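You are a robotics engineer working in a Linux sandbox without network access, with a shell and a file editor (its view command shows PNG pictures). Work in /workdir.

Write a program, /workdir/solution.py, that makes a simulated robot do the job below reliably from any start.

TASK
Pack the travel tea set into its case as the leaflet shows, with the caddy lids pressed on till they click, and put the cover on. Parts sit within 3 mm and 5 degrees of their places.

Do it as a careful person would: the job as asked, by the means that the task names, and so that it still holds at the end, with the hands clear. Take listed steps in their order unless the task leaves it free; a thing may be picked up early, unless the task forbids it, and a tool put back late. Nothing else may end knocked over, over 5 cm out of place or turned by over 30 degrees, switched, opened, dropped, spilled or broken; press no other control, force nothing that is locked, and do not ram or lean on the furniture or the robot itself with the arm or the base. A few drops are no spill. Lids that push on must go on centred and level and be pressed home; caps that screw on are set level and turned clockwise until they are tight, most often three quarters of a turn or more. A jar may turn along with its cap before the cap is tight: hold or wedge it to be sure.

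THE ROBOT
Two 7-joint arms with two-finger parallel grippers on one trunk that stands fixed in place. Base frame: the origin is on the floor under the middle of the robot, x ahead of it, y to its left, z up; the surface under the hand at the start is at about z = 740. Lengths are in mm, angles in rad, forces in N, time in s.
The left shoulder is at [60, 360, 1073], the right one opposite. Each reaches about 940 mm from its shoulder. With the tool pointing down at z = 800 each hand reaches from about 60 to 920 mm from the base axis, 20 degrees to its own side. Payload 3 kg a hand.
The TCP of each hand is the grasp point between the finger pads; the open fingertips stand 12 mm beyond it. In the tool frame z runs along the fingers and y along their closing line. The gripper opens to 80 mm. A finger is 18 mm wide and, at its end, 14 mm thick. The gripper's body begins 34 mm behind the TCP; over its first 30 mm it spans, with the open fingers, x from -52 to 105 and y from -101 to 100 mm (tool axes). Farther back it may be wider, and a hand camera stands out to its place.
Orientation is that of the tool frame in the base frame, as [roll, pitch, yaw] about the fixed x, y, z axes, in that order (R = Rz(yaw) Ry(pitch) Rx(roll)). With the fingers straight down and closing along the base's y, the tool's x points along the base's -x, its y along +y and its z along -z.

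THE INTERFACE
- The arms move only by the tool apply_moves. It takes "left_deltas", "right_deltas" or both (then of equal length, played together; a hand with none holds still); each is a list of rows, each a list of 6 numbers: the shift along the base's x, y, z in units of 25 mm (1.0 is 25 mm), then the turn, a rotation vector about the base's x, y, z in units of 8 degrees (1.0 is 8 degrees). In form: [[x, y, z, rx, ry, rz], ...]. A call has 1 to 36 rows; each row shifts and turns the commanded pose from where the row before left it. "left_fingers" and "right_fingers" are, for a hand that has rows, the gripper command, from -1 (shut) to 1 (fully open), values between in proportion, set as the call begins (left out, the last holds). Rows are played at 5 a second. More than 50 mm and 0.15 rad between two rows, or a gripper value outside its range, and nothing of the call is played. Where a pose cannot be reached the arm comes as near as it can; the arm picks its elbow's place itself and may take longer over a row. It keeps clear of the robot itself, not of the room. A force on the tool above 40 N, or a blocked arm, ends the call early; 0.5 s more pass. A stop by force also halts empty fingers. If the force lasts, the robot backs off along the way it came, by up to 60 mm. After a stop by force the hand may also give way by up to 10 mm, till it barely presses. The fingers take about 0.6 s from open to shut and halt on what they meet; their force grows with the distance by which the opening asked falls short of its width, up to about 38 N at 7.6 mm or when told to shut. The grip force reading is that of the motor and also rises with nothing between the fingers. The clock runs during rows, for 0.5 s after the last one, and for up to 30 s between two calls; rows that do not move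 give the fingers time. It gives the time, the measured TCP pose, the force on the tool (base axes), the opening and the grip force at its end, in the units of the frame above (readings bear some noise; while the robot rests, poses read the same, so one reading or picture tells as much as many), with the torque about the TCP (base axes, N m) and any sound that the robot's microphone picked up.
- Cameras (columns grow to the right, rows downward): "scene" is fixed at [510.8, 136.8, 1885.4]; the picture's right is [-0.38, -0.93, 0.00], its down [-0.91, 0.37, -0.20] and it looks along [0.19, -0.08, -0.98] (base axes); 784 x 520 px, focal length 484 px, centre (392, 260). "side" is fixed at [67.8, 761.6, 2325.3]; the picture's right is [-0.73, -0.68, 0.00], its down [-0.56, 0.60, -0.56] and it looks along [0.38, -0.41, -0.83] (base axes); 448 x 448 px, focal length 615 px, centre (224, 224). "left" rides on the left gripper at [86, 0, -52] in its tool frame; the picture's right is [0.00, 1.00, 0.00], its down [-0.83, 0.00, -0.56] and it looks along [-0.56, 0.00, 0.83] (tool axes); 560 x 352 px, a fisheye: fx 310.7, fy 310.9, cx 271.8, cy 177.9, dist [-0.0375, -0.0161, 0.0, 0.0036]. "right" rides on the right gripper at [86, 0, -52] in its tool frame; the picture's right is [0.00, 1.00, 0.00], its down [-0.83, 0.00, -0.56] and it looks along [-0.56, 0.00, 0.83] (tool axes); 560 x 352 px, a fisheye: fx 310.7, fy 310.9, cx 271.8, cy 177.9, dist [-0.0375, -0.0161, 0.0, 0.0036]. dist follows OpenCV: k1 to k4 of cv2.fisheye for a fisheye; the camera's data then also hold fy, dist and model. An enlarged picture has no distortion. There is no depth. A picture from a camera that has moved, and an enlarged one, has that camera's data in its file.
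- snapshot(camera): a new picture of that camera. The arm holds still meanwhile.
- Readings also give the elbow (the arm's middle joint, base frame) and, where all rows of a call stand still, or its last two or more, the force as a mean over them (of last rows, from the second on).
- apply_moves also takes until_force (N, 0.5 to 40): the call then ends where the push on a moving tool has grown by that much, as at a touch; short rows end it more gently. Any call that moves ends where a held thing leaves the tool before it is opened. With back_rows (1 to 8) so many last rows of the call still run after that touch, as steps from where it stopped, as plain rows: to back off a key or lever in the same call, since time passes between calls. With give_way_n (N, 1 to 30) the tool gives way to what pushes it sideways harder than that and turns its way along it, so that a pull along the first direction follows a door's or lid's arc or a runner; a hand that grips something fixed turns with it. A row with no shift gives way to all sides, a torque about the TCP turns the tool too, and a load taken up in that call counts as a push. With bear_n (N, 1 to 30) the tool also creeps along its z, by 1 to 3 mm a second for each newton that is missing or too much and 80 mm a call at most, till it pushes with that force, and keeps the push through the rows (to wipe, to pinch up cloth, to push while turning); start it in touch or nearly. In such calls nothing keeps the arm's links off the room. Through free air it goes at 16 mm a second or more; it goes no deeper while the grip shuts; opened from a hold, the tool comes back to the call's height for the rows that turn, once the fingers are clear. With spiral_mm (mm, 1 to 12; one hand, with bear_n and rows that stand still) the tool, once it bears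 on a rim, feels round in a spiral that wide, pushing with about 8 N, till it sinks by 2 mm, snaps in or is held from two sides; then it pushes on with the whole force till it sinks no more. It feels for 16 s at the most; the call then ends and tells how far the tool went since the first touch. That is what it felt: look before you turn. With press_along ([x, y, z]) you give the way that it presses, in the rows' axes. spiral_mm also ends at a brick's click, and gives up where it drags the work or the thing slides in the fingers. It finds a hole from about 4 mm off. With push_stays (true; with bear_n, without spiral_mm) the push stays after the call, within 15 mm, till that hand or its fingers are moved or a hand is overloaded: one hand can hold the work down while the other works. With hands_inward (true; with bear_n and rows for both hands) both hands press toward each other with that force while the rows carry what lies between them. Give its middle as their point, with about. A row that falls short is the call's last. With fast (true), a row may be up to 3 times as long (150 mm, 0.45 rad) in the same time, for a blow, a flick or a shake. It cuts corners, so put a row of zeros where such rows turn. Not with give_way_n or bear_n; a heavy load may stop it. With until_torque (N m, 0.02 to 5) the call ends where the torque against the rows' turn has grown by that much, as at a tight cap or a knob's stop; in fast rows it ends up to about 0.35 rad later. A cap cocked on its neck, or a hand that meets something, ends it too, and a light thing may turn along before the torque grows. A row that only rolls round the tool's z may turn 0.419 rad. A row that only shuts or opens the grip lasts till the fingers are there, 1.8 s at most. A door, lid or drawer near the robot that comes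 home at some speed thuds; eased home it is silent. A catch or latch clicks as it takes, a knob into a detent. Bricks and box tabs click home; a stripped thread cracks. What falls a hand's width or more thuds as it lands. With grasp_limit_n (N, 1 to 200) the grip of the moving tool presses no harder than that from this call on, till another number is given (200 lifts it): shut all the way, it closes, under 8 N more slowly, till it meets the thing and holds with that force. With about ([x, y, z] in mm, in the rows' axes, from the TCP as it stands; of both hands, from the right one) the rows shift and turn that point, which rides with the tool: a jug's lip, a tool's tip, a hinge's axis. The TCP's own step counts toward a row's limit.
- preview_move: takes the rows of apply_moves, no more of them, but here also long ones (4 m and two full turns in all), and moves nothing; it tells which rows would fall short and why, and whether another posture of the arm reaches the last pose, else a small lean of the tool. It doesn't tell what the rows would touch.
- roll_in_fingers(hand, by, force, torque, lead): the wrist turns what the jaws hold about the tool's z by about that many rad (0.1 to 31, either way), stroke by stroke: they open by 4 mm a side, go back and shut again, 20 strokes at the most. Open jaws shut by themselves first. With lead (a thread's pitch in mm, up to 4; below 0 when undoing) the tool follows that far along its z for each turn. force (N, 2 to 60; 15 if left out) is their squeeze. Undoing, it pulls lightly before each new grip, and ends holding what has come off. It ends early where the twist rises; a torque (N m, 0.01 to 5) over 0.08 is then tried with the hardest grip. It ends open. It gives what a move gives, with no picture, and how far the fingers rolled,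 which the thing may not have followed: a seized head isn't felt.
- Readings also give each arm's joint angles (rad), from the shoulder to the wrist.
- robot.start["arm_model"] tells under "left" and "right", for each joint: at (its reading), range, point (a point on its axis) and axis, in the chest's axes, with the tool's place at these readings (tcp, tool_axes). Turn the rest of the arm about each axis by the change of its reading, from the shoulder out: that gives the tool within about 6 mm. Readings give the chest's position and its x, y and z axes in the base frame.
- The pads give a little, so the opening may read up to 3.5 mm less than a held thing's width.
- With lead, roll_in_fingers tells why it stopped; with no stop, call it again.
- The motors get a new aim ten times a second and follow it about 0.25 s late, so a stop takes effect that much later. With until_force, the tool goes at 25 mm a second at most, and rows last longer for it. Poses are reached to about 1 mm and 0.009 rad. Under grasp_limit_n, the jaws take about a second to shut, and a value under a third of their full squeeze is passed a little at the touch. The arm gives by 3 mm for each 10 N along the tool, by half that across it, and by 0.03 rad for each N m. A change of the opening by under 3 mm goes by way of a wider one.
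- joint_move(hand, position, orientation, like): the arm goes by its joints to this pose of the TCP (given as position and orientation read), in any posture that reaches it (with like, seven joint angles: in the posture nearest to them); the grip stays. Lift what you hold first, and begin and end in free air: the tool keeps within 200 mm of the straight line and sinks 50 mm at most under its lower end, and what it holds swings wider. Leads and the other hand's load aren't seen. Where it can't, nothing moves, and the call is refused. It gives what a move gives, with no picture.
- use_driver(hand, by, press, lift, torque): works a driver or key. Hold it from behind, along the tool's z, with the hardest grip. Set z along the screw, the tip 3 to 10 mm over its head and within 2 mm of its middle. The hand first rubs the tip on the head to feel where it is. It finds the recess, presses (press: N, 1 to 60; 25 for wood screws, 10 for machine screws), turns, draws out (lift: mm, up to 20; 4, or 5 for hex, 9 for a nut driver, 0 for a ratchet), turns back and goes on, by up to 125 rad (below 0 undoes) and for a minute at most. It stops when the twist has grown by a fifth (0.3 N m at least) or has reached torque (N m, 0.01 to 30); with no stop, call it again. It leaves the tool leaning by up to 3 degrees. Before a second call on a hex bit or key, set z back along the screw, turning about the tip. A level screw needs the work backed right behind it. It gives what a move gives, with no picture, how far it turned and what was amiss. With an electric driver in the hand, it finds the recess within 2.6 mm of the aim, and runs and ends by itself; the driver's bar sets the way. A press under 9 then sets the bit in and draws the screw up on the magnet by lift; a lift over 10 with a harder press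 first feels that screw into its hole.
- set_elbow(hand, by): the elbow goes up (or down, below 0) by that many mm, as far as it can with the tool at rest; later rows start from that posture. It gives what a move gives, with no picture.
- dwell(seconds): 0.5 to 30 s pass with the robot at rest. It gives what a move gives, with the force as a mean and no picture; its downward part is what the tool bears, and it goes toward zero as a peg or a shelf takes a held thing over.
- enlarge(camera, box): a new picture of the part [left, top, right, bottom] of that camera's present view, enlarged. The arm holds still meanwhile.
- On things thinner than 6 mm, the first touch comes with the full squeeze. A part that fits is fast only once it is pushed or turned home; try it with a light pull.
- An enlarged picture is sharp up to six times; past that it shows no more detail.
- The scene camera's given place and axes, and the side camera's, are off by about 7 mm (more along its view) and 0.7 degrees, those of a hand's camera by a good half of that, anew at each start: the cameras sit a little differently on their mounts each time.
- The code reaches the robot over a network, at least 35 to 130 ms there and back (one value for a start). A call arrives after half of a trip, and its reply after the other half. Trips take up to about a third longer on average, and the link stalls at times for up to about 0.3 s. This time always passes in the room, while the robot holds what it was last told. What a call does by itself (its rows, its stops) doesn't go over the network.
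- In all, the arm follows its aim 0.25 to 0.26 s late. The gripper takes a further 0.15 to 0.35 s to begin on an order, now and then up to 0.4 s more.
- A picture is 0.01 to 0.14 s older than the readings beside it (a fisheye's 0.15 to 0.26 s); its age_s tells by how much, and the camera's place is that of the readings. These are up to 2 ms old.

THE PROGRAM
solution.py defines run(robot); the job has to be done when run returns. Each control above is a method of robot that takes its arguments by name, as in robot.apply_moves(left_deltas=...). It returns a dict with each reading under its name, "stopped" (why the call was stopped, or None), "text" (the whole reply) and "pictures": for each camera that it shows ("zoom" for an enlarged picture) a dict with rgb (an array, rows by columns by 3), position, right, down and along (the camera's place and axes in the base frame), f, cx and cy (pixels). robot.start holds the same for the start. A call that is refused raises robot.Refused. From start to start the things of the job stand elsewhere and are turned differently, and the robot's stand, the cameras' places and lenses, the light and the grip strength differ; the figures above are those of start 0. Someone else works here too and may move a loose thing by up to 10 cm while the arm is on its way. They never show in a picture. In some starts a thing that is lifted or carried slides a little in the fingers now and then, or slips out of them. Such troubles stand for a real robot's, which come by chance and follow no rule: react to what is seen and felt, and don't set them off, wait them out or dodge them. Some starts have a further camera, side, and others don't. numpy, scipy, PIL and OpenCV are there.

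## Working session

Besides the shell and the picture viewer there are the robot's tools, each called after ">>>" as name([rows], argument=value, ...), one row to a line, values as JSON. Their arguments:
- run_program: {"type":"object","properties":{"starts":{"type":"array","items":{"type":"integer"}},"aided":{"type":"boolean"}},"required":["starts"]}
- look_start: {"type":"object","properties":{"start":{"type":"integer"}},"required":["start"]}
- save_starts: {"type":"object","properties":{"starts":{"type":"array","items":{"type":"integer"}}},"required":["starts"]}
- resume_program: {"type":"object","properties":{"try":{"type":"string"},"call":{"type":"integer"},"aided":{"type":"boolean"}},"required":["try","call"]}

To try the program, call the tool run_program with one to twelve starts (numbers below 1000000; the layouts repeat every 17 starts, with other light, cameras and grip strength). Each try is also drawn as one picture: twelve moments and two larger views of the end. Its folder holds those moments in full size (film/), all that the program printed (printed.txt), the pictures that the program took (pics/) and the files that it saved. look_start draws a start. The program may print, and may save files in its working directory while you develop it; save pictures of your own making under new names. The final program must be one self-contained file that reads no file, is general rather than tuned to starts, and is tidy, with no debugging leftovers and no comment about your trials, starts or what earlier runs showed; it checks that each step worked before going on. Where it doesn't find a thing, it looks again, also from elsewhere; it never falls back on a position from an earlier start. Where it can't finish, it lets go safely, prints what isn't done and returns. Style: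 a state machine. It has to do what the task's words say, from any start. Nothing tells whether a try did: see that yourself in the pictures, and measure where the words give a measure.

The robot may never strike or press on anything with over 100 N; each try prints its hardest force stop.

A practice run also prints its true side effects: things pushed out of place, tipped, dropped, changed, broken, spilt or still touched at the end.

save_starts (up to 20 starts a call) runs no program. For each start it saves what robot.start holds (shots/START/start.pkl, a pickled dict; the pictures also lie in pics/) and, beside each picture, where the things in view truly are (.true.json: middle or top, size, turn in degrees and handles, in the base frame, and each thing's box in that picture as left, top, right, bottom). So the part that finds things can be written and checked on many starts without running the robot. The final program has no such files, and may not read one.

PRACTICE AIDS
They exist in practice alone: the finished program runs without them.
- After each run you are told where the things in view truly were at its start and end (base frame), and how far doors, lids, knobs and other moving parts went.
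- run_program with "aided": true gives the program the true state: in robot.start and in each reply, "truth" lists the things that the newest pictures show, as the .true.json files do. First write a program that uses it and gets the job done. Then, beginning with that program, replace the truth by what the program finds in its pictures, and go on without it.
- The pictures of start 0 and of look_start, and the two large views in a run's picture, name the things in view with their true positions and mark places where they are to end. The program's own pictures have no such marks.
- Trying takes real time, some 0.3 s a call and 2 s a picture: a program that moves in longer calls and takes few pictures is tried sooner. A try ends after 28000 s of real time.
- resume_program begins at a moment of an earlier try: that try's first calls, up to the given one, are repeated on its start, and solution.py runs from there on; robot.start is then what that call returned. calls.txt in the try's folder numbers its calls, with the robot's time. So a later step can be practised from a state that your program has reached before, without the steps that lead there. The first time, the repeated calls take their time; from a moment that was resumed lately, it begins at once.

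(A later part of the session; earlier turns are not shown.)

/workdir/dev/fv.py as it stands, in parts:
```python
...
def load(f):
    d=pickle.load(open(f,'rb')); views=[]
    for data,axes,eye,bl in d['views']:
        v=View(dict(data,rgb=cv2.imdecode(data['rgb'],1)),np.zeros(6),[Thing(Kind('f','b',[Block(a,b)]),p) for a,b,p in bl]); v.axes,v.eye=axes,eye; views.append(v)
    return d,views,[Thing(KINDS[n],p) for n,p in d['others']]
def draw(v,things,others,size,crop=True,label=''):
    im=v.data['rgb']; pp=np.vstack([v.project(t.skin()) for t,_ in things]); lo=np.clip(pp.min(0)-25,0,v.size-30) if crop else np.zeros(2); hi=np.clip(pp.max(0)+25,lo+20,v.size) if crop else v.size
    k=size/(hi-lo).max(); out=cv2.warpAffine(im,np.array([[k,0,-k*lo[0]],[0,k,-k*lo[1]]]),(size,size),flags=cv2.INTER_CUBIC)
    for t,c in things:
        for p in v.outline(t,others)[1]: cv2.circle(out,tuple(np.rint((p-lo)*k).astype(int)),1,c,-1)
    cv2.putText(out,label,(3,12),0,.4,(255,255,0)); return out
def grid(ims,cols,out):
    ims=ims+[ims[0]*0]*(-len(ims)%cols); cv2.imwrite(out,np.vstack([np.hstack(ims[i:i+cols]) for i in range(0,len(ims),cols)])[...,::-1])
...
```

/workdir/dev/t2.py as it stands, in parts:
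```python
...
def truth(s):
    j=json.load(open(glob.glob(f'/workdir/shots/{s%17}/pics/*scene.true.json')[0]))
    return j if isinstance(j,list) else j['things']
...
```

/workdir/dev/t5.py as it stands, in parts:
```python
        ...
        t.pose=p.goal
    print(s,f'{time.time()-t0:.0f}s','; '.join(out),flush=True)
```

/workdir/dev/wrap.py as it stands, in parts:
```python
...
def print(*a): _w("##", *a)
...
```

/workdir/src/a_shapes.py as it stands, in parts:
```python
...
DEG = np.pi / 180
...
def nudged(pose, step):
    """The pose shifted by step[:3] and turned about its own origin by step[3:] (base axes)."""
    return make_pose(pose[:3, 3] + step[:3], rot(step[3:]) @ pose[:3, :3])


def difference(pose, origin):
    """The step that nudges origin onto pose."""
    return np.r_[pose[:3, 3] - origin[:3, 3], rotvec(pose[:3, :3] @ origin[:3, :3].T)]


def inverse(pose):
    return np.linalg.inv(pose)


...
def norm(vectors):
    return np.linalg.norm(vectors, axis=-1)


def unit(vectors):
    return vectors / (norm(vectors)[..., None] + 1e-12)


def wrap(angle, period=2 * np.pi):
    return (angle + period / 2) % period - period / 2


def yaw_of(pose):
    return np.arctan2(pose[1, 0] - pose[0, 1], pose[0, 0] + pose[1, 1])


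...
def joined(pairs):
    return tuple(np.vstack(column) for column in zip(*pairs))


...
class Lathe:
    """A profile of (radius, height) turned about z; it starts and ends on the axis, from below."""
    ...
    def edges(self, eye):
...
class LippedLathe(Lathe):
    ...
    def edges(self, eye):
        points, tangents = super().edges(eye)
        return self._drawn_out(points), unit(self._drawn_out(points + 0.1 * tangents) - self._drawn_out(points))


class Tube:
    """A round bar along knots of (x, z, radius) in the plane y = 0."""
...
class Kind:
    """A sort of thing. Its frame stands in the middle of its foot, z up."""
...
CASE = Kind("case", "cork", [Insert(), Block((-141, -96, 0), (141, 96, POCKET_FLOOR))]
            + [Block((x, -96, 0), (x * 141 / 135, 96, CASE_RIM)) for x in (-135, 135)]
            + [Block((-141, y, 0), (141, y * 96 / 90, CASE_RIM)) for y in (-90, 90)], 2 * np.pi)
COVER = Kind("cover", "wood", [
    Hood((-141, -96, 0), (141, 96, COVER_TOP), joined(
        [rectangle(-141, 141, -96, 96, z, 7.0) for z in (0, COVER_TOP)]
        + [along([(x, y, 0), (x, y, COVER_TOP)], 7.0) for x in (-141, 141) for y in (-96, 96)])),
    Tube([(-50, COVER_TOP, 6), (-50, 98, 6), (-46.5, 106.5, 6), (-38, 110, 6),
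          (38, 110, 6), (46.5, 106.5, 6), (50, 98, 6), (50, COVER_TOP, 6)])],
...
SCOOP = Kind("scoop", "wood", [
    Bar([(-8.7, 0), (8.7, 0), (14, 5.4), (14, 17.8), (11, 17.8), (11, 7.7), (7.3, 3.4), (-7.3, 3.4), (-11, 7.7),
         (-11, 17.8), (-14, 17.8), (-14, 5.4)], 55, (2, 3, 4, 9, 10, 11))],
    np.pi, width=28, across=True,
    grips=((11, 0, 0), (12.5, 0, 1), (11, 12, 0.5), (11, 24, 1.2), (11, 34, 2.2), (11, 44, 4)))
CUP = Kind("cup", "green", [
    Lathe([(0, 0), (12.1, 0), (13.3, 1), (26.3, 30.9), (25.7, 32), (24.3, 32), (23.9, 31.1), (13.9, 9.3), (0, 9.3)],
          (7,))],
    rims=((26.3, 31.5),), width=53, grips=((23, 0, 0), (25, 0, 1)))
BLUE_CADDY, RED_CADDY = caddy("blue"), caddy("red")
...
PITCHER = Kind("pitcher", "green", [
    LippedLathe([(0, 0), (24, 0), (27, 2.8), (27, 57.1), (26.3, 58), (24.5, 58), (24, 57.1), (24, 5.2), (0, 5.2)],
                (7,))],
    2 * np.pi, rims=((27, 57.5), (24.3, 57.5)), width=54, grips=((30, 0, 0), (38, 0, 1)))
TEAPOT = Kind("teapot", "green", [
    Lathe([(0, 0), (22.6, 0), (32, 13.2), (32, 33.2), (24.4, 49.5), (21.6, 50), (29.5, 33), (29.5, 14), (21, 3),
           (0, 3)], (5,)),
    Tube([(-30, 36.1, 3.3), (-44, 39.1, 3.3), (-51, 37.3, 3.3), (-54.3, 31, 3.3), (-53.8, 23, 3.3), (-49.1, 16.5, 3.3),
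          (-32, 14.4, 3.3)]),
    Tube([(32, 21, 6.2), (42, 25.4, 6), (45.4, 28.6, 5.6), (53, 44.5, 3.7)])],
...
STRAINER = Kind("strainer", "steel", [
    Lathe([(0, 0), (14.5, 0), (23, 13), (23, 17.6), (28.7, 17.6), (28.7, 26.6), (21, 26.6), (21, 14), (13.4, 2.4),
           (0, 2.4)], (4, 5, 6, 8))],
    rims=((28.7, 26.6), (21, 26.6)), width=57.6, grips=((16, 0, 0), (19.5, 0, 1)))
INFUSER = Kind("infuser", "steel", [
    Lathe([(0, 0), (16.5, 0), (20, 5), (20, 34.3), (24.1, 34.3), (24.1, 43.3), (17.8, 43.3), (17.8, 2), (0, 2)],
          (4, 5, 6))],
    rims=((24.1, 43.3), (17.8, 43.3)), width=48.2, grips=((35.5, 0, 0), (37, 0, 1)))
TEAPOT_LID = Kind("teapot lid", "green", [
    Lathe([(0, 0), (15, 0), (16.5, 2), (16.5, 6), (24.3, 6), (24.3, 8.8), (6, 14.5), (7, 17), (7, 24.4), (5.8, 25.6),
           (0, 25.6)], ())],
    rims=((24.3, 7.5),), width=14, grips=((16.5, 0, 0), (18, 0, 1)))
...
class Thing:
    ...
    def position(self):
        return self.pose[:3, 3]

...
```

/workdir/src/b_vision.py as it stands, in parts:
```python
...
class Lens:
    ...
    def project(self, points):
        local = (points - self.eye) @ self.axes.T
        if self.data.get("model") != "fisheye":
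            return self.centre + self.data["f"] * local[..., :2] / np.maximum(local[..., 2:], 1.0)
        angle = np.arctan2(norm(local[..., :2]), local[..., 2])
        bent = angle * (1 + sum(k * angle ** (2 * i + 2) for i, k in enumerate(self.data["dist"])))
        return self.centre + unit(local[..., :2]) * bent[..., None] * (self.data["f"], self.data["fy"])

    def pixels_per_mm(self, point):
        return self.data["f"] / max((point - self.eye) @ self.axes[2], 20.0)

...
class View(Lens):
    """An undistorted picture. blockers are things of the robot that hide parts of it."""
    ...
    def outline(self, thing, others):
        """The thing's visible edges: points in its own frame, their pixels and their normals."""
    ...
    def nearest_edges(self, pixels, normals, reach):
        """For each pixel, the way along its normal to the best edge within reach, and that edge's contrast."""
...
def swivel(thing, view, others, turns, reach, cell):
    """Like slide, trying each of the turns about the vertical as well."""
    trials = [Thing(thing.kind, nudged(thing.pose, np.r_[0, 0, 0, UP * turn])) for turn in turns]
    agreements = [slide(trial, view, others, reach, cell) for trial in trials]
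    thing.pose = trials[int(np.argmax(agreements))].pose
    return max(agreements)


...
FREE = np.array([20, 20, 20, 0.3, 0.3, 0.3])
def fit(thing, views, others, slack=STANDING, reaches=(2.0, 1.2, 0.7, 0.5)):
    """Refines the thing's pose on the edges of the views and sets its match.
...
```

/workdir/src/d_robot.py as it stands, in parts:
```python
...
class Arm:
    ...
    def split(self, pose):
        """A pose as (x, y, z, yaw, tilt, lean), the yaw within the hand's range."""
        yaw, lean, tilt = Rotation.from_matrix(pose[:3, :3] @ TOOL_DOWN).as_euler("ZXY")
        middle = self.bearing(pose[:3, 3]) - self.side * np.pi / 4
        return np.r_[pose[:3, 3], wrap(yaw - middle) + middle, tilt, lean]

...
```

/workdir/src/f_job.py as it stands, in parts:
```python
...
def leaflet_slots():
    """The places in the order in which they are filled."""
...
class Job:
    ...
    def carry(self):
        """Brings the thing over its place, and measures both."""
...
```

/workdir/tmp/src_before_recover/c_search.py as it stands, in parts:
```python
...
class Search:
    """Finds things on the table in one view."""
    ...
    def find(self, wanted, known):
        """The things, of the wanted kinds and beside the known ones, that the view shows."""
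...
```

```bash
cd /workdir && cat dev/wrap.py dev/lg.sh; cat dev/fv.py; ls dev runs runs/017*/ | head -120
```

```text
# ======================= DEV WRAPPER (not part of the final program)
import os, time as _time, pickle as _pickle, traceback as _tb, builtins as _bi
np.set_printoptions(precision=1, suppress=True, linewidth=200)
_log = open("log.txt", "w", buffering=1)
def _w(*a): _bi.print(*a, file=_log)
def print(*a): _w("##", *a)
_D = dict(n=0, truth=None, job=None, fits=0)
_call = Rig.call
def _c(self, control, **k):
    r = _call(self, control, **k); _D["n"] += 1
    if r.get("truth"):
        _D["truth"] = r["truth"]; _open_truth.write(repr((_D["n"], r["truth"])) + "\n")
        if k.get("camera") == "scene" and control == "snapshot":
            for x in r["truth"]:
                c = np.array(x.get("centre", x.get("top", (0, 0, 0))), float); old = _D.setdefault("seen", {}).setdefault(x["name"], [])
                if _D["n"] > 4 and old and min(norm(c - o) for o in old) > 5 and not (_D["job"] and _D["job"].case and overlaps(Thing(CUP, upright(*c)), [_D["job"].case]) and x["name"] != "tea case"): _w("  TRUTH new place", x["name"], c)
                old.append(c)
    if control not in ("enlarge", "snapshot"):
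        for a in self.arms:
            if f"{a.name}_deltas" in k or k.get("hand") == a.name:
                rows = np.array(k.get(f"{a.name}_deltas", np.zeros((1, 6))))
                o = {x: v for x, v in k.items() if "deltas" not in x}
                snd = [l for l in r["text"].split("\n") if "sound" in l.lower() or "heard" in l.lower() or "micro" in l.lower()]
                _w(f"  c{_D['n']} t{r['t']:.1f} {a.name[0]} n{len(rows)} d{rows.sum(0)[:3]*25} -> {a.pose[:3,3]} ytl{a.split(a.pose)[3:]/DEG} F{np.array(a.reading('contact_force'))} w{a.width} g{a.reading('gripper_force')}", o or "", (r["stopped"] or "").replace("stopped in ", "STOP ")[:70], snd or "")
                extra = [l for l in r["text"].split("\n") if l.strip() and not l.startswith(("left", "right", "chest", "t:", "truth"))]
                if extra: _open_text.write(f"--- c{_D['n']} {a.reading('joint angles')}\n" + "\n".join(extra)[:900] + "\n")
                if extra and not r["stopped"] and not snd: _w("    TEXT", " | ".join(extra)[:200])
    for cam, data in r.get("pictures", {}).items(): data["call"] = _D["n"]
    return r
_open_truth = open("truth.txt", "w", buffering=1)
_open_text = open("texts.txt", "w", buffering=1)
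Rig.call = _c
_refit = Job.refit
def _rf(self, thing, views, *a, **k):
    before = thing.pose.copy(); others = self.others(thing)
    state = dict(kind=thing.kind.name, pose=before, others=[(o.kind.name, o.pose.copy()) for o in others], args=a, kw=k,
                 views=[(dict(v.data, rgb=cv2.imencode(".png", v.data["rgb"])[1]), v.axes, v.eye, [(b.kind.solids[0].low, b.kind.solids[0].high, b.pose) for b in v.blockers]) for v in views])
    ok = _refit(self, thing, views, *a, **k); d = difference(thing.pose, before); _D["fits"] += 1
    state.update(ok=ok, after=thing.pose.copy()); tag = f"f{_D['fits']:03d}_{_D.get('state','')}_{thing.kind.name.replace(' ','_')}"
    _pickle.dump(state, open(tag + ".pkl", "wb"))
    _w(f"  {tag} c{views[0].data.get('call')} ok={ok} m{thing.match:.2f} at{thing.position} yaw{yaw_of(thing.pose)/DEG:.2f} lean{lean_of(thing.pose)/DEG:.1f} moved{d[:3]} {d[3:]/DEG}" + (" free{} {} m{:.2f}>{:.2f}".format(self.last_change[0][:3], self.last_change[0][3:]/DEG, *self.last_change[1:]) if ok else ""))
    return ok
Job.refit = _rf
def _dump(self, name):
    if self.case: _pickle.dump(dict(table=self.table, top=self.table_top, mounts=self.rig.mounts, case=self.case.pose, loose=[(t.kind.name, t.pose) for t in self.loose],
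        packed=[s.thing.pose if s.thing else None for s in self.slots]), open(f"s{_D['n']:03d}_{name}.pkl", "wb"))
_pan = Rig.panorama
def _pn(self, *a, **k):
    v = _pan(self, *a, **k); _pickle.dump((dict(v.data, rgb=cv2.imencode(".png", v.data["rgb"])[1]), self.mounts["scene"]), open(f"p{_D['n']:03d}.pkl", "wb")); return v
Rig.panorama = _pn
def _state(name):
    f = getattr(Job, name)
    def g(self):
        _D["state"] = name; _D["job"] = self; t = _time.process_time()
        _w(f"{name.upper()} {self.slot.name if self.slot else ''}")
        if name == "grasp" and _D["truth"] and not os.environ.get("NOSNAP"): self.rig.call("snapshot", camera="scene")
        if name == "survey" or name == "recover": _dump(self, name)
        r = f(self)
        if name == "choose" and self.plan and r is not State.FINISH:
            _w(f"  plan {self.plan.arm.name} {self.plan.thing.kind.name} at{self.plan.thing.position} to{self.plan.goal[:3,3]} cost{self.plan.cost:.1f} {self.plan.manner.name} grasp{self.plan.grasp[:3,3]} open{self.plan.opening} cpu{_time.process_time()-t:.1f}")
        if name == "calibrate": _w("  case", self.case.position.round(2).tolist(), yaw_of(self.case.pose)/DEG, {k: np.r_[v[:3], v[3:]/DEG].round(2).tolist() for k, v in self.rig.mounts.items()})
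        if name == "survey": _w("  " + "; ".join(f"{t.kind.name} {t.position} {yaw_of(t.pose)/DEG:.0f} m{t.match:.2f}" for t in self.loose))
        if name in ("verify", "inspect"): _dump(self, name)
        return r
    setattr(Job, name, g)
for _s in State:
    if _s is not State.DONE: _state(_s.name.lower())
def run(robot):
    _pickle.dump({k: v for k, v in robot.start.items()}, open("start.pkl", "wb"))
    try: Job(robot).run()
    except Exception:
        _w(_tb.format_exc()); _bi.print(_tb.format_exc()[-700:])
#!/bin/bash
# short log: troubles and results
for d in "$@"; do echo "== $d"; grep -E '^##|Error|Traceback' /workdir/runs/$d/log.txt | cut -c4-${W:-130}; done
# fit viewer: python dev/fv.py OUT COLS SIZE files...   (overlay of 'after' pose; red=before)
import sys,pickle,os,glob,time
exec(''.join(open(f).read() for f in sorted(glob.glob('/workdir/src/*.py'))))
np.set_printoptions(precision=2,suppress=True,linewidth=170)
KINDS={k.name:k for k in list(globals().values()) if isinstance(k,Kind)}
def load(f):
    d=pickle.load(open(f,'rb')); views=[]
    for data,axes,eye,bl in d['views']:
        v=View(dict(data,rgb=cv2.imdecode(data['rgb'],1)),np.zeros(6),[Thing(Kind('f','b',[Block(a,b)]),p) for a,b,p in bl]); v.axes,v.eye=axes,eye; views.append(v)
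    return d,views,[Thing(KINDS[n],p) for n,p in d['others']]
def draw(v,things,others,size,crop=True,label=''):
    im=v.data['rgb']; pp=np.vstack([v.project(t.skin()) for t,_ in things]); lo=np.clip(pp.min(0)-25,0,v.size-30) if crop else np.zeros(2); hi=np.clip(pp.max(0)+25,lo+20,v.size) if crop else v.size
    k=size/(hi-lo).max(); out=cv2.warpAffine(im,np.array([[k,0,-k*lo[0]],[0,k,-k*lo[1]]]),(size,size),flags=cv2.INTER_CUBIC)
    for t,c in things:
        for p in v.outline(t,others)[1]: cv2.circle(out,tuple(np.rint((p-lo)*k).astype(int)),1,c,-1)
    cv2.putText(out,label,(3,12),0,.4,(255,255,0)); return out
def grid(ims,cols,out):
    ims=ims+[ims[0]*0]*(-len(ims)%cols); cv2.imwrite(out,np.vstack([np.hstack(ims[i:i+cols]) for i in range(0,len(ims),cols)])[...,::-1])
if __name__=='__main__':
    ims=[]
    for f in sys.argv[4:]:
        d,views,others=load(f); k=KINDS[d['kind']]
        ims.append(draw(views[0],[(Thing(k,d['after']),(255,0,255) if d['ok'] else (255,0,0))],others,int(sys.argv[3]),not os.environ.get('FULL'),os.path.basename(f)[:-4]))
    grid(ims,int(sys.argv[2]),sys.argv[1])
dev:
calib0.py
calib1.py
calib2.py
chk_posture.py
col.py
drv1.py
drv2.py
drv3.py
drv4.py
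drv5.py
drvR.py
fk0.py
fv.py
lg.sh
mont.py
p1.py
probe_lib.py
rect.py
rect2.py
t1.py
t2.py
t3.py
t4.py
t5.py
tune.py
vis0.py
wrap.py

runs:
002_start1
003_start1
004_start1
005_start0
005_start1
005_start2
005_start3
005_start4
005_start5
005_start6
005_start7
005_start8
006_start1
007_start1
008_start1
009_start0
009_start1
009_start2
010_start2
010_start6
011_start0
011_start2
012_start2
013_start0
013_start1
013_start2
014_start1
014_start3
014_start4
015_start0
016_start0
017_start17
017_start18
017_start19
017_start20
017_start21
017_start22
017_start23
017_start24
017_start25
017_start26
017_start27
017_start28

runs/017_start17/:
calls.txt
film
film.png
log.txt
pics
printed.txt
solution.py
start.pkl
texts.txt
truth.txt

runs/017_start18/:
calls.txt
f001_survey_case.pkl
f002_survey_case.pkl
f003_survey_case.pkl
f004_survey_case.pkl
f005_survey_case.pkl
f006_survey_case.pkl
f007_survey_case.pkl
film
film.png
log.txt
p029.pkl
p034.pkl
p044.pkl
p054.pkl
p064.pkl
p074.pkl
p084.pkl
p094.pkl
pics
printed.txt
s029_survey.pkl
s038_recover.pkl
s038_survey.pkl
s048_recover.pkl
s048_survey.pkl
s058_recover.pkl
s058_survey.pkl
s068_recover.pkl
s068_survey.pkl
s078_recover.pkl
s078_survey.pkl
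s088_recover.pkl
```

```bash
cd /workdir && for s in 18 25; do echo == $s; grep -vE '^  c[0-9]' runs/017_start$s/log.txt | head -12 | cut -c1-900; done; python - <<'E'
import ast
for s in (18,25):
    l=open(f'/workdir/runs/017_start{s}/truth.txt').readline()
    n,t=ast.literal_eval(l)
    print(s,[(x['name'],[round(v) for v in x.get('centre',x.get('top'))],x.get('turn')) for x in t])
E
```

```text
== 18
CALIBRATE 
  case [740.92, -69.75, 740.5] -89.87017030392109 {'scene': [-2.17, 1.98, 18.03, 0.04, -0.11, 0.07], 'left': [1.64, 5.0, 5.53, 0.57, -0.12, 0.29], 'right': [-1.85, 0.64, -1.18, -0.29, 0.35, -0.13]}
SURVEY 
  f001_survey_case cNone ok=True m1.00 at[740.9 -69.7 740.5] yaw-89.88 lean0.0 moved[0. 0. 0.] [ 0.  0. -0.] free[ 0.1 -0.   0.2] [-0. -0.  0.] m1.00>1.00
## survey: the left arm did not get where it was sent
RECOVER 
SURVEY 
  f002_survey_case cNone ok=True m1.00 at[740.9 -69.7 740.5] yaw-89.88 lean0.0 moved[-0.  0.  0.] [0. 0. 0.] free[ 0.  -0.   0.3] [-0. -0.  0.] m1.00>1.00
## survey: the left arm did not get where it was sent
RECOVER 
SURVEY 
  f003_survey_case cNone ok=True m1.00 at[740.9 -69.7 740.5] yaw-89.88 lean0.0 moved[0. 0. 0.] [ 0.  0. -0.] free[ 0.  -0.   0.2] [-0. -0.  0.] m1.00>1.00
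== 25
CALIBRATE 
  case [715.0, -61.26, 740.4] -85.99673914816458 {'scene': [4.29, 8.33, 12.53, 0.26, -0.5, 0.26], 'left': [1.94, 1.91, 1.88, -0.07, 0.12, -0.32], 'right': [1.77, -1.43, 2.01, -0.38, 0.15, 0.16]}
SURVEY 
  f001_survey_case cNone ok=True m0.99 at[715.  -61.2 740.4] yaw-86.00 lean0.0 moved[0. 0. 0.] [ 0.  0. -0.] free[-0.1 -0.   0.2] [-0.  0. -0.] m0.99>0.99
## survey: the left arm did not get where it was sent
RECOVER 
SURVEY 
  f002_survey_case cNone ok=True m0.99 at[715.  -61.2 740.4] yaw-86.00 lean0.0 moved[0. 0. 0.] [0. 0. 0.] free[-0.1 -0.   0.2] [-0.  0. -0.] m0.99>0.99
## survey: the left arm did not get where it was sent
RECOVER 
SURVEY 
  f003_survey_case cNone ok=True m0.99 at[715.  -61.2 740.4] yaw-86.00 lean0.0 moved[ 0. -0.  0.] [0. 0. 0.] free[-0.1 -0.   0.2] [-0.  0. -0.] m0.99>0.99
18 [('tea case', [741, -70, 758], None), ('small teapot', [919, -213, 765], None), ('tall infuser', [903, -364, 761], None), ('small teapot lid', [825, -264, 753], None), ('tea pitcher', [821, -372, 769], None), ('shallow strainer', [884, -478, 753], None), ('tasting cup', [635, 171, 756], None), ('tasting cup', [663, 257, 756], None), ('tasting cup', [643, 348, 756], None), ('tasting cup', [753, 157, 756], None), ('tasting cup', [759, 231, 756], None), ('tasting cup', [761, 363, 756], None), ('red tea caddy', [743, -265, 769], None), ('blue tea caddy', [719, -330, 769], None), ('tea scoop', [732, -446, 749], None), ('case cover', [918, 298, 799], None)]
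25 [('tea case', [715, -61, 758], None), ('small teapot', [929, -281, 765], None), ('tall infuser', [939, -466, 761], None), ('small teapot lid', [813, -254, 753], None), ('tea pitcher', [817, -346, 769], None), ('shallow strainer', [838, -444, 753], None), ('tasting cup', [647, 145, 756], None), ('tasting cup', [675, 244, 756], None), ('tasting cup', [630, 350, 756], None), ('tasting cup', [731, 156, 756], None), ('tasting cup', [752, 242, 756], None), ('tasting cup', [733, 335, 756], None), ('red tea caddy', [739, -282, 769], None), ('blue tea caddy', [744, -387, 769], None), ('tea scoop', [681, -474, 749], None), ('case cover', [912, 257, 799], None)]
```

```bash
cd /workdir && grep -nE 'teapot|CHOOSE|##' runs/017_start19/log.txt | grep -vE 'inspect|short' | tail -50 | cut -c1-220
```

```text
379:## pitcher [-0.   0.2 -0. ] 0.0 -1.9 0.9
380:CHOOSE pitcher
381:  plan right teapot at[ 937.8 -234.   740.4] to[ 885.  -285.   740.4] cost10.7 TUG grasp[ -0.  -23.3  24.7] open78.0 cpu18.3
384:  f067_approach_teapot c256 ok=True m0.60 at[ 938.4 -233.8  740.4] yaw95.50 lean0.0 moved[-0.4  0.2 -0. ] [-0.  -0.  -0.1] free[-0.5  0.2 -1.3] [0.3 0.5 0.1] m0.60>0.75
385:CHOOSE 
386:  plan right teapot lid at[ 826.2 -247.8  740.4] to[ 735.  -335.   740.4] cost2.0 LIFT grasp[ 0.   0.  28.5] open28.0 cpu24.7
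389:  f068_approach_teapot_lid c258 ok=True m0.92 at[ 826.9 -248.3  740.4] yaw-0.00 lean0.0 moved[ 0.6 -0.5  0. ] [ 0. -0. -0.] free[ 0.  -0.   0.1] [ 0.2 -0.3 -0. ] m0.92>0.93
398:  f069_carry_teapot_lid c266 ok=True m0.98 at[ 735.2 -333.6  748.6] yaw-7.73 lean0.3 moved[ 0.2  0.  -5.8] [0.2 0.1 0. ] free[ 0.6  0.6 -5.8] [0.2 0.1 0. ] m0.51>0.98
410:  f070_verify_teapot_lid c274 ok=True m0.86 at[ 733.6 -334.8  740.4] yaw-7.50 lean0.0 moved[-1.4  0.2 -0. ] [-0. -0.  0.] free[ 0.2  0.1 -0.4] [ 0.1 -0.4 -0. ] m0.86>0.88
411:CHOOSE 
417:  TRUTH new place small teapot lid [ 734. -335.  753.]
434:CHOOSE 
435:## choose: no way to take the teapot
441:  cover [912.4 264.4 740.4] 91 m0.83; strainer [ 822.1 -442.5  740.4] 0 m0.85; infuser [ 784.7 -383.5  740.4] -0 m0.94; teapot [ 937.8 -234.   740.4] -96 m0.65; teapot lid [ 733.4 -334.   740.4] 0 m0.84
442:CHOOSE 
443:  plan right teapot at[ 937.8 -234.   740.4] to[ 885.  -285.   740.4] cost10.7 TUG grasp[ -0.  -23.3  24.7] open78.0 cpu23.2
446:  f075_approach_teapot c298 ok=True m0.60 at[ 939.  -234.   740.4] yaw95.57 lean0.0 moved[ 0.2  0.  -0. ] [-0. -0. -0.] free[-0.4  0.2 -1.2] [0.2 0.4 0.1] m0.60>0.77
447:CHOOSE 
448:## choose: no way to take the teapot
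454:  cover [912.4 264.4 740.4] 91 m0.83; strainer [ 822.1 -442.5  740.4] 0 m0.85; infuser [ 784.7 -383.5  740.4] -0 m0.94; teapot [ 937.8 -234.   740.4] -96 m0.64; teapot lid [ 733.4 -334.   740.4] 0 m0.84
455:CHOOSE 
456:  plan right teapot at[ 937.8 -234.   740.4] to[ 885.  -285.   740.4] cost10.7 TUG grasp[ -0.  -23.3  24.7] open78.0 cpu20.2
459:  f077_approach_teapot c308 ok=True m0.59 at[ 938.7 -233.8  740.4] yaw95.54 lean0.0 moved[-0.1  0.2 -0. ] [-0.  -0.  -0.1] free[-0.6  0.3 -1.4] [0.2 0.6 0.1] m0.59>0.78
460:CHOOSE 
461:## choose: no way to take the teapot
467:  cover [912.4 264.4 740.4] 91 m0.84; strainer [ 822.1 -442.5  740.4] 0 m0.85; infuser [ 784.7 -383.5  740.4] -0 m0.94; teapot [ 937.8 -234.   740.4] -95 m0.64; teapot lid [ 733.4 -334.1  740.4] 0 m0.84
468:CHOOSE 
469:  plan right teapot at[ 937.8 -234.   740.4] to[ 885.  -310.   740.4] cost11.3 TUG grasp[ -0.  -26.3  29.7] open78.0 cpu17.1
472:  f079_approach_teapot c318 ok=True m0.46 at[ 939.7 -234.2  740.4] yaw-81.97 lean0.0 moved[ 1.  -0.1 -0. ] [-0.   0.   1.2] free[ 0.8  0.2 -0.3] [ 0.2 -1.5  5.6] m0.46>0.72
473:CHOOSE 
474:## choose: no way to take the teapot
480:  cover [912.4 264.4 740.4] 91 m0.84; strainer [ 822.1 -442.5  740.4] 0 m0.85; infuser [ 784.7 -383.5  740.4] -0 m0.94; teapot [ 937.8 -234.   740.4] -96 m0.64; teapot lid [ 733.4 -334.   740.4] 0 m0.84
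481:CHOOSE 
482:  plan right teapot at[ 937.8 -234.   740.4] to[ 885.  -285.   740.4] cost10.7 TUG grasp[ -0.  -23.3  24.7] open78.0 cpu23.8
485:  f081_approach_teapot c328 ok=True m0.62 at[ 938.8 -234.   740.4] yaw95.37 lean0.0 moved[-0.  0. -0.] [-0.  -0.  -0.2] free[-0.4  0.2 -1.2] [0.2 0.4 0. ] m0.62>0.77
486:CHOOSE 
487:## choose: no way to take the teapot
493:  cover [912.4 264.4 740.4] 91 m0.84; strainer [ 822.1 -442.5  740.4] 0 m0.85; infuser [ 784.7 -383.5  740.4] -0 m0.94; teapot [ 937.8 -234.   740.4] -97 m0.64; teapot lid [ 733.4 -334.   740.4] 0 m0.84
494:CHOOSE 
495:  plan right teapot at[ 937.8 -234.   740.4] to[ 885.  -285.   740.4] cost12.0 TUG grasp[ -0.  -26.3  24.7] open78.0 cpu15.5
498:  f083_approach_teapot c338 ok=True m0.58 at[ 938.6 -234.4  740.4] yaw95.36 lean0.0 moved[-0.1 -0.3 -0. ] [-0.  -0.  -0.1] free[-0.4  0.2 -1.2] [ 0.2  0.5 -0.2] m0.58>0.76
499:CHOOSE 
500:## choose: no way to take the teapot
506:  cover [912.4 264.4 740.4] 91 m0.85; strainer [ 822.1 -442.5  740.4] 0 m0.85; infuser [ 784.7 -383.5  740.4] -0 m0.94; teapot [ 937.8 -234.   740.4] -97 m0.63; teapot lid [ 733.4 -334.1  740.4] 0 m0.84
507:CHOOSE 
508:  plan right teapot at[ 937.8 -234.   740.4] to[ 885.  -285.   740.4] cost12.0 TUG grasp[ -0.  -26.3  24.7] open78.0 cpu14.3
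511:  f085_approach_teapot c348 ok=True m0.60 at[ 938.6 -234.1  740.4] yaw95.36 lean0.0 moved[-0.2 -0.1 -0. ] [-0.  -0.  -0.1] free[-0.5  0.2 -1.2] [0.2 0.5 0. ] m0.60>0.77
512:CHOOSE 
513:## choose: no way to take the teapot
516:## Not done: teapot, strainer, infuser, teapot lid, cover
```

```bash
cd /workdir && python - <<'E'
import ast
for s in (19,):
    l=open(f'/workdir/runs/017_start{s}/truth.txt').readline()
    n,t=ast.literal_eval(l)
    print([x for x in t if 'teapot' in x['name']])
E
ls runs/017_*/*approach_teapot.pkl | wc -l; python dev/fv.py tmp/a.png 4 400 $(for s in 19 20 21 22 23 26 27 28; do ls runs/017_start$s/*approach_teapot.pkl | head -1; done); cat dev/tune.py; cat tmp/cv.py
```

```text
[{'name': 'small teapot', 'centre': [939.0, -234.0, 765.0], 'size': [116.0, 63.0, 50.0], 'yaw': -77.0, 'tilt': 0, 'foot_top_z': [740.0, 790.0]}, {'name': 'small teapot lid', 'centre': [827.0, -248.0, 753.0], 'size': [49.0, 49.0, 26.0], 'yaw': -79.0, 'tilt': 0, 'foot_top_z': [740.0, 766.0]}]
18
exec(open('/workdir/dev/fv.py').read().split("if __name__")[0])
from scipy.spatial import cKDTree
SPEC={
'cup':(lambda p:[Lathe([(0,0),(p[0]-1.2,0),(p[0],1),(p[1],p[2]-1.2),(p[1]-.6,p[2]),(p[3]+.4,p[2]),(p[3],p[2]-1),(p[4],p[5]),(0,p[5])],(7,))],[13.9,26.4,31.7,24.2,14,8.5]),
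'caddy lid':(lambda p:[Lathe([(0,9.5),(20.3,9.5),(20.3,0),(p[0],0),(p[0],p[1]),(p[2],p[3]),(0,p[3])],(5,))],[22.9,13.8,21.3,15.5]),
'blue caddy':(lambda p:[Lathe([(0,0),(p[0]-p[6],0),(p[0],p[6]),(p[0],p[1]),(p[2],p[1]),(p[2],p[3]),(p[4],p[5]),(0,p[5])],(4,))],[22,50,20,57.5,18.5,59,1]),
'pitcher':(lambda p:[LippedLathe([(0,0),(p[0],0),(p[1],p[2]),(p[1],p[3]-.8),(p[1]-.7,p[3]),(p[4]+.5,p[3]),(p[4],p[3]-.8),(p[4],p[5]),(0,p[5])],(7,))],[24,27,3,57.7,24.5,4]),
'strainer':(lambda p:[Lathe([(0,0),(14.5,0),(23,13),(23,p[0]),(p[1],p[0]),(p[1],p[2]),(p[3],p[2]),(p[3],14),(p[4],p[5]),(0,p[5])],(4,5,6,8))],[18,28.8,27.5,21,13.5,2]),
'infuser':(lambda p:[Lathe([(0,0),(p[0],0),(p[1],p[2]),(p[1],p[3]),(p[4],p[3]),(p[4],p[5]),(p[6],p[5]),(p[6],2),(0,2)],(4,5,6))],[17.5,19.8,3,33,24,43,18]),
'teapot lid':(lambda p:[Lathe([(0,0),(15,0),(16.5,2),(16.5,p[0]),(p[1],p[0]),(p[1],p[2]),(p[3]-1,p[4]-2),(p[3],p[4]),(p[3],p[5]-1.2),(p[3]-1.2,p[5]),(0,p[5])],())],[5.5,24.3,8.3,7,16,26]),
'teapot':(lambda p:[Lathe([(0,0),(p[0],0),(p[1],p[2]),(p[1],p[3]),(p[4],p[5]),(p[6],p[5]),(29.5,33),(29.5,14),(21,3),(0,3)],(5,)),
   Tube([(-30,p[7],p[8]),(-44,p[9],p[8]),(p[10],p[11],p[8]),(p[12],31,p[8]),(p[13],23,p[8]),(p[14],p[15],p[8]),(-32,p[16],p[8])]),
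   Tube([(32,p[17],p[18]),(p[19],p[20],p[21]),(p[22],p[23],p[24]),(p[25],44.5,p[26])])],[22,31.7,13,33,24,50,21.7,37.5,3.4,39,-51,37,-54.5,-54,-49,16.5,15,22,6,41,25,5.5,46.5,30,5,52.5,3.5]),
'scoop':(lambda p:[Bar([(-p[0],0),(p[0],0),(p[1],p[2]),(p[1],p[3]),(p[4],p[3]),(p[4],p[5]),(p[6],p[7]),(-p[6],p[7]),(-p[4],p[5]),(-p[4],p[3]),(-p[1],p[3]),(-p[1],p[2])],p[8],(2,3,4,9,10,11))],[9.5,14,6.5,18,11,8,8,4,55]),
}
SPEC['red caddy']=SPEC['blue caddy']
for name in sys.argv[1:]:
    make,p0=SPEC[name]; p0=np.array(p0,float); p=p0.copy(); old=KINDS[name]
    fs=[f for f in sorted(glob.glob(f'/workdir/runs/01[0-9]_*/f*_{name.replace(" ","_")}.pkl'))+sorted(glob.glob(f'/workdir/runs/009_*/f*_approach_{name.replace(" ","_")}.pkl')) if os.path.basename(f)[5:-4] in('survey_'+name.replace(' ','_'),'approach_'+name.replace(' ','_'))][:12]
    names=[f for f in fs if load(f)[0]['ok'] or name=='caddy lid']; D=[load(f) for f in names]; poses=[d['after'] for d,_,_ in D]
    for it,reach in enumerate((1.2,.9,.6,.5)):
        K=Kind(name,'x',make(p),old.period); obs=[]; ms=[]
        for i,(d,(v,),others) in enumerate(D):
            t=Thing(K,poses[i]); ms.append(fit(t,[v],others)); poses[i]=t.pose; sc=v.pixels_per_mm(t.middle)
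            pts,px,n=v.outline(t,others); w,c=v.nearest_edges(px,n,reach*sc); g=c>8
            obs.append(((px+w[:,None]*n)[g],px[g],sc))
        def res(x):
            S=make(x[:len(p)]); out=[(x[:len(p)]-p0)*.12]; sh=x[len(p):].reshape(-1,3)
            for i,(d,(v,),_) in enumerate(D):
                P=nudged(poses[i],np.r_[sh[i,:2],0,0,0,sh[i,2]*.02*bool(old.period)]); a,tn=joined([s.edges(carry(inverse(P),v.eye)) for s in S]); px=v.project(carry(P,a)); n=unit(v.project(carry(P,a+.2*tn))-px)[:,::-1]*(-1,1)
                o,px0,sc=obs[i]; j=cKDTree(px).query(px0)[1]; out.append(((o-px[j])*n[j]).sum(1)/sc)
            tie=[i for i in range(len(D)) if '/010_start6' in names[i]]; xy=np.array([poses[i][:2,3]+sh[i,:2] for i in tie]); out.append((xy-xy.mean(0)).ravel()*2.5)
            return np.concatenate(out+[sh.ravel()*.01])
        x=np.r_[p,np.zeros(3*len(D))]
        for _ in range(2):
            r=res(x); J=np.stack([(res(x+np.eye(len(x))[k]*.02)-r)/.02 for k in range(len(x))],1); J=np.clip(J,-3,3); w=1/(1+(r/.2)**2); w[-3*len(D)-2*sum('/010_start6' in n for n in names):]=1; w[:len(p)]=1
            x=x-np.linalg.solve(J.T*w@J+1e-4*np.eye(len(x)),J.T*w@r)
        p=x[:len(p)]; dev=np.array([poses[i][:2,3] for i in range(len(D)) if '/010_start6' in names[i]])
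    print(name,len(D),p.round(1).tolist(),'rms',np.median(abs(r)).round(2),'spread',dev.std(0).round(2),'match',np.round(ms,2).tolist())
exec(open('/workdir/dev/fv.py').read().split("if __name__")[0])
fs=sorted(glob.glob('runs/014*/f*approach_cover.pkl')+glob.glob('runs/014*/f*verify_cover.pkl')+glob.glob('runs/014_start1/f*carry_cover.pkl'))
def make(p):
    a,b,h,zb,xp,r=p
    return Kind("cover","wood",[Hood((-a,-b,0),(a,b,h),joined([rectangle(-a,a,-b,b,z,7.0) for z in (0,h)]+[along([(x,y,0),(x,y,h)],7.0) for x in(-a,a) for y in(-b,b)])),
      Tube([(-xp,h,r),(-xp,zb-12,r),(-xp+3.5,zb-3.5,r),(-xp+12,zb,r),(xp-12,zb,r),(xp-3.5,zb-3.5,r),(xp,zb-12,r),(xp,h,r)])],np.pi)
D=[load(f) for f in fs]
poses=[]
for f,(d,views,others) in zip(fs,D):
    t=Thing(COVER,d['after']); fit(t,views,others,FREE,(3,2,1.2,.7,.5)); poses.append(difference(t.pose,d['after'])); print(f[5:],round(t.match,2),t.position)
def score(p,verbose=False):
    k=make(p); tot=0
    for (d,views,others),f in zip(D,fs):
        best=0
        t=Thing(k,d['after']); fit(t,views,others,FREE,(3,2,1.2)); 
        if 'carry' not in f: t.pose=upright(*t.position[:2],d['after'][2,3],yaw_of(t.pose)); fit(t,views,others,STANDING,(1.5,1,.7,.5))
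        else: fit(t,views,others,FREE,(.7,.5))
        tot+=t.match
        if verbose: print(f[5:],round(t.match,2),t.position)
    return tot/len(D)
p=np.array([141,96,82,110,50,6.]); best=score(p); print(best)
for step in (1,.5,.25):
  for _ in range(2):
    for i in range(6):
        for s in(-step,step):
            while True:
                q=p.copy(); q[i]+=s; v=score(q)
                if v>best+1e-3: p,best=q,v
                else: break
  print(p,best,flush=True)
score(p,True)
```

View /workdir/tmp/a.png

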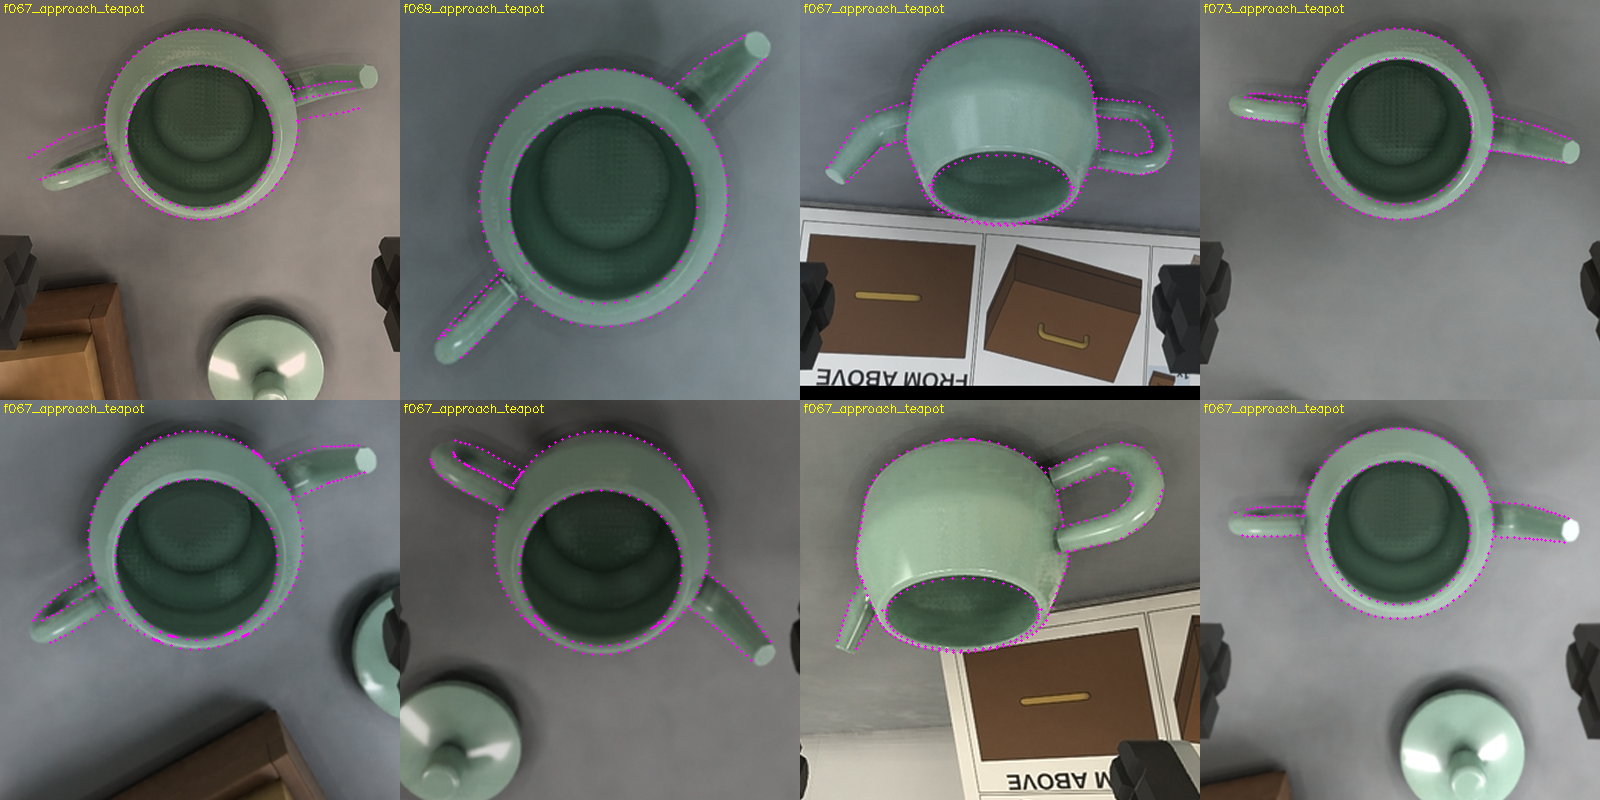

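```bash
cd /workdir && cat > tmp/tp.py <<'E'
exec(open('/workdir/dev/fv.py').read().split("if __name__")[0])
from scipy.spatial import cKDTree
make=lambda p:[Lathe([(0,0),(p[0],0),(p[1],p[2]),(p[1],p[3]),(p[4],p[5]),(p[27],p[28]),(p[6],p[29]),(29.5,33),(29.5,14),(21,3),(0,3)],(6,)),
   Tube([(-30,p[7],p[8]),(-44,p[9],p[8]),(p[10],p[11],p[8]),(p[12],31,p[8]),(p[13],23,p[8]),(p[14],p[15],p[8]),(-32,p[16],p[8])]),
   Tube([(32,p[17],p[18]),(p[19],p[20],p[21]),(p[22],p[23],p[24]),(p[25],44.5,p[26])])]
p0=np.array([22.6,32,13.2,33.2,25,48.5,21.6,36.1,3.3,39.1,-51,37.3,-54.3,-53.8,-49.1,16.5,14.4,21,6.2,42,25.4,6,45.4,28.6,5.6,53,3.7,23,50,48.5]); p=p0.copy()
fs=[sorted(glob.glob(f'runs/017_start{s}/*approach_teapot.pkl'))[i] for s,i in ((19,0),(20,0),(21,0),(21,-1),(22,0),(23,0),(26,0),(27,0),(28,0))]+sorted(glob.glob('runs/01[34]_*/*approach_teapot.pkl'))+sorted(glob.glob('runs/010_start6/*_teapot.pkl'))
D=[load(f) for f in fs]; D=[x for x in D if x[0]['ok']]; poses=[]
for d,(v,),others in D:
    t=Thing(TEAPOT,d['after']); swivel(t,v,others,np.arange(-12,13,2)*DEG,2,.5); poses.append(t.pose)
for it,reach in enumerate((1.6,1.2,.9,.6,.5)):
    K=Kind('teapot','x',make(p),2*np.pi); obs=[]; ms=[]
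    for i,(d,(v,),others) in enumerate(D):
        t=Thing(K,poses[i]); ms.append(fit(t,[v],others)); poses[i]=t.pose; sc=v.pixels_per_mm(t.middle)
        pts,px,n=v.outline(t,others); w,c=v.nearest_edges(px,n,reach*sc); g=c>8
        obs.append(((px+w[:,None]*n)[g],px[g],sc))
    def res(x):
        S=make(x[:len(p)]); out=[(x[:len(p)]-p0)*.12]; sh=x[len(p):].reshape(-1,3)
        for i,(d,(v,),_) in enumerate(D):
            P=nudged(poses[i],np.r_[sh[i,:2],0,0,0,sh[i,2]*.02]); a,tn=joined([s.edges(carry(inverse(P),v.eye)) for s in S]); px=v.project(carry(P,a)); n=unit(v.project(carry(P,a+.2*tn))-px)[:,::-1]*(-1,1)
            o,px0,sc=obs[i]; j=cKDTree(px).query(px0)[1]; out.append(((o-px[j])*n[j]).sum(1)/sc)
        return np.concatenate(out+[sh.ravel()*.01])
    x=np.r_[p,np.zeros(3*len(D))]
    for _ in range(2):
        r=res(x); J=np.stack([(res(x+np.eye(len(x))[k]*.02)-r)/.02 for k in range(len(x))],1); J=np.clip(J,-3,3); w=1/(1+(r/.2)**2); w[-3*len(D):]=1; w[:len(p)]=1
        x=x-np.linalg.solve(J.T*w@J+1e-4*np.eye(len(x)),J.T*w@r)
    p=x[:len(p)]
    print(p.round(1).tolist(),np.median(abs(r)).round(2),np.round(ms,2).tolist(),flush=True)
K=Kind('teapot','x',make(p),2*np.pi); ims=[]
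for i,(d,(v,),others) in enumerate(D):
    t=Thing(K,poses[i]); fit(t,[v],others); u=Thing(K,t.pose); fit(u,[v],others,FREE,(3,2,1.2,.7,.5)); print(t.position,round(yaw_of(t.pose)/DEG,1),difference(u.pose,t.pose)[:3],round(t.match,2),round(u.match,2))
    ims.append(draw(v,[(t,(255,0,255))],others,400))
grid(ims[:8],4,'tmp/a.png')
E
time python tmp/tp.py
```

```text
[22.3, 31.9, 13.7, 33.1, 24.3, 49.2, 21.5, 36.2, 3.3, 39.2, -50.8, 37.6, -54.2, -53.7, -48.7, 16.9, 14.5, 21.6, 6.4, 41.8, 25.7, 5.9, 45.1, 28.9, 5.5, 52.7, 3.6, 22.8, 50.2, 48.9] 0.12 [0.71, 0.82, 0.67, 0.77, 0.89, 0.76, 0.67, 0.85, 0.83, 0.92, 0.82, 0.8]
[22.1, 31.8, 14.0, 33.3, 24.2, 49.4, 21.5, 36.3, 3.3, 39.4, -50.7, 37.8, -54.2, -53.6, -48.4, 17.0, 14.7, 22.1, 6.4, 41.7, 26.0, 5.8, 45.0, 29.2, 5.5, 52.5, 3.6, 22.7, 50.4, 49.1] 0.11 [0.77, 0.9, 0.76, 0.83, 0.92, 0.85, 0.77, 0.88, 0.84, 0.93, 0.83, 0.84]
[22.0, 31.8, 14.2, 33.4, 24.2, 49.4, 21.5, 36.5, 3.3, 39.4, -50.6, 37.9, -54.2, -53.5, -48.3, 17.2, 14.7, 22.2, 6.4, 41.5, 26.0, 5.8, 44.9, 29.2, 5.5, 52.4, 3.6, 22.7, 50.4, 49.2] 0.11 [0.77, 0.9, 0.76, 0.85, 0.92, 0.86, 0.77, 0.9, 0.83, 0.93, 0.82, 0.83]
[21.9, 31.8, 14.3, 33.5, 24.2, 49.4, 21.5, 36.5, 3.3, 39.4, -50.6, 37.9, -54.2, -53.5, -48.2, 17.3, 14.7, 22.3, 6.4, 41.2, 25.9, 5.8, 44.8, 29.1, 5.5, 52.3, 3.7, 22.6, 50.4, 49.3] 0.11 [0.77, 0.9, 0.74, 0.85, 0.91, 0.86, 0.78, 0.9, 0.83, 0.94, 0.84, 0.82]
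[21.9, 31.7, 14.3, 33.6, 24.2, 49.4, 21.4, 36.6, 3.3, 39.4, -50.6, 37.9, -54.2, -53.4, -48.1, 17.3, 14.8, 22.4, 6.4, 41.1, 25.9, 5.8, 44.7, 29.0, 5.5, 52.2, 3.7, 22.6, 50.5, 49.3] 0.11 [0.76, 0.9, 0.74, 0.85, 0.91, 0.87, 0.77, 0.92, 0.83, 0.94, 0.84, 0.82]
[ 938.48 -233.83  740.4 ] 95.5 [-0.09  0.14 -0.13] 0.77 0.76
[ 955.2 -315.9  740.4] -54.9 [-0.08 -0.04 -0.26] 0.9 0.9
[ 921.95 -285.13  740.5 ] -72.3 [ 0.43  0.25 -0.45] 0.74 0.83
[ 866.82 -284.42  740.5 ] -71.8 [ 0.17  0.33 -0.39] 0.85 0.88
[ 950.4 -256.2  740.3] -72.1 [-0.07 -0.09 -0.28] 0.92 0.92
[ 910.35 -231.82  740.2 ] -95.0 [-0.14 -0.04  0.23] 0.85 0.85
[ 923.23 -283.94  740.4 ] -101.5 [0.12 0.08 0.07] 0.77 0.8
[ 921.48 -313.63  740.3 ] -69.3 [-0.08 -0.06  0.13] 0.92 0.92
[ 947.57 -275.69  740.4 ] -103.1 [-0.1   0.11 -0.08] 0.83 0.83
[ 946.97 -303.65  740.2 ] -46.8 [-0.01 -0.01  0.56] 0.94 0.94
[ 861.26 -335.14  740.2 ] -95.9 [-0.34 -0.15  0.43] 0.84 0.89
[ 910.25 -231.99  739.65] -94.4 [-0.18 -0.02  0.02] 0.81 0.82
real	0m36.069s
user	0m37.109s
sys	0m0.208s
```

```bash
cd /workdir && cat > dev/sv.py <<'E'
# re-runs the survey on the first panorama of runs: python dev/sv.py RUN...
exec(open('/workdir/dev/fv.py').read().split("if __name__")[0])
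import ast
NAMES={'small teapot':TEAPOT,'tall infuser':INFUSER,'small teapot lid':TEAPOT_LID,'tea pitcher':PITCHER,'shallow strainer':STRAINER,'tasting cup':CUP,'red tea caddy':RED_CADDY,'blue tea caddy':BLUE_CADDY,'tea scoop':SCOOP,'case cover':COVER}
def pano(run,i=1):
    f=sorted(glob.glob(f'/workdir/runs/{run}/p[0-9]*.pkl'))[i]; data,mount=pickle.load(open(f,'rb'))
    s=pickle.load(open(sorted(glob.glob(f'/workdir/runs/{run}/s*_survey.pkl'))[0],'rb'))
    return View(dict(data,rgb=cv2.imdecode(data['rgb'],1)),mount),s
if __name__=='__main__':
  for run in sys.argv[1:]:
    v,s=pano(run); t0=time.time(); S=Search(v,s['table']); wanted=[x.kind for x in leaflet_slots()]
    found=S.find(wanted,[Thing(CASE,s['case'])]); 
    for t in found: wanted.remove(t.kind)
    truth=ast.literal_eval(open(f'/workdir/runs/{run}/truth.txt').readline())[1]; out=[]
    for t in found:
        c=[x for x in truth if NAMES.get(x['name']) is t.kind]
        if c:
            x=min(c,key=lambda x:norm(t.position[:2]-x['centre'][:2])); e=norm(t.position[:2]-x['centre'][:2]); a=wrap(yaw_of(t.pose)-x['yaw']*DEG,t.kind.period)/DEG if t.kind.period else 0
            if e>3 or abs(a)>4 or t.match<.6: out.append(f'{t.kind.name} e{e:.1f} a{a:.0f} m{t.match:.2f}')
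    print(run,'missing',[k.name for k in wanted],out,f'{time.time()-t0:.0f}s',flush=True)
E
python dev/sv.py 017_start{18,19,20,21,22,23,25,26,27,28}
```

```text
017_start18 missing ['blue caddy'] ['scoop e3.9 a-0 m0.65'] 12s
017_start19 missing [] ['teapot e1.2 a-19 m0.64'] 13s
017_start20 missing [] [] 12s
017_start21 missing [] ['strainer e3.0 a0 m0.80', 'cup e3.1 a0 m0.78'] 13s
017_start22 missing [] [] 14s
017_start23 missing [] [] 13s
017_start25 missing ['cover'] [] 13s
017_start26 missing [] [] 16s
017_start27 missing [] [] 13s
017_start28 missing [] [] 15s
```

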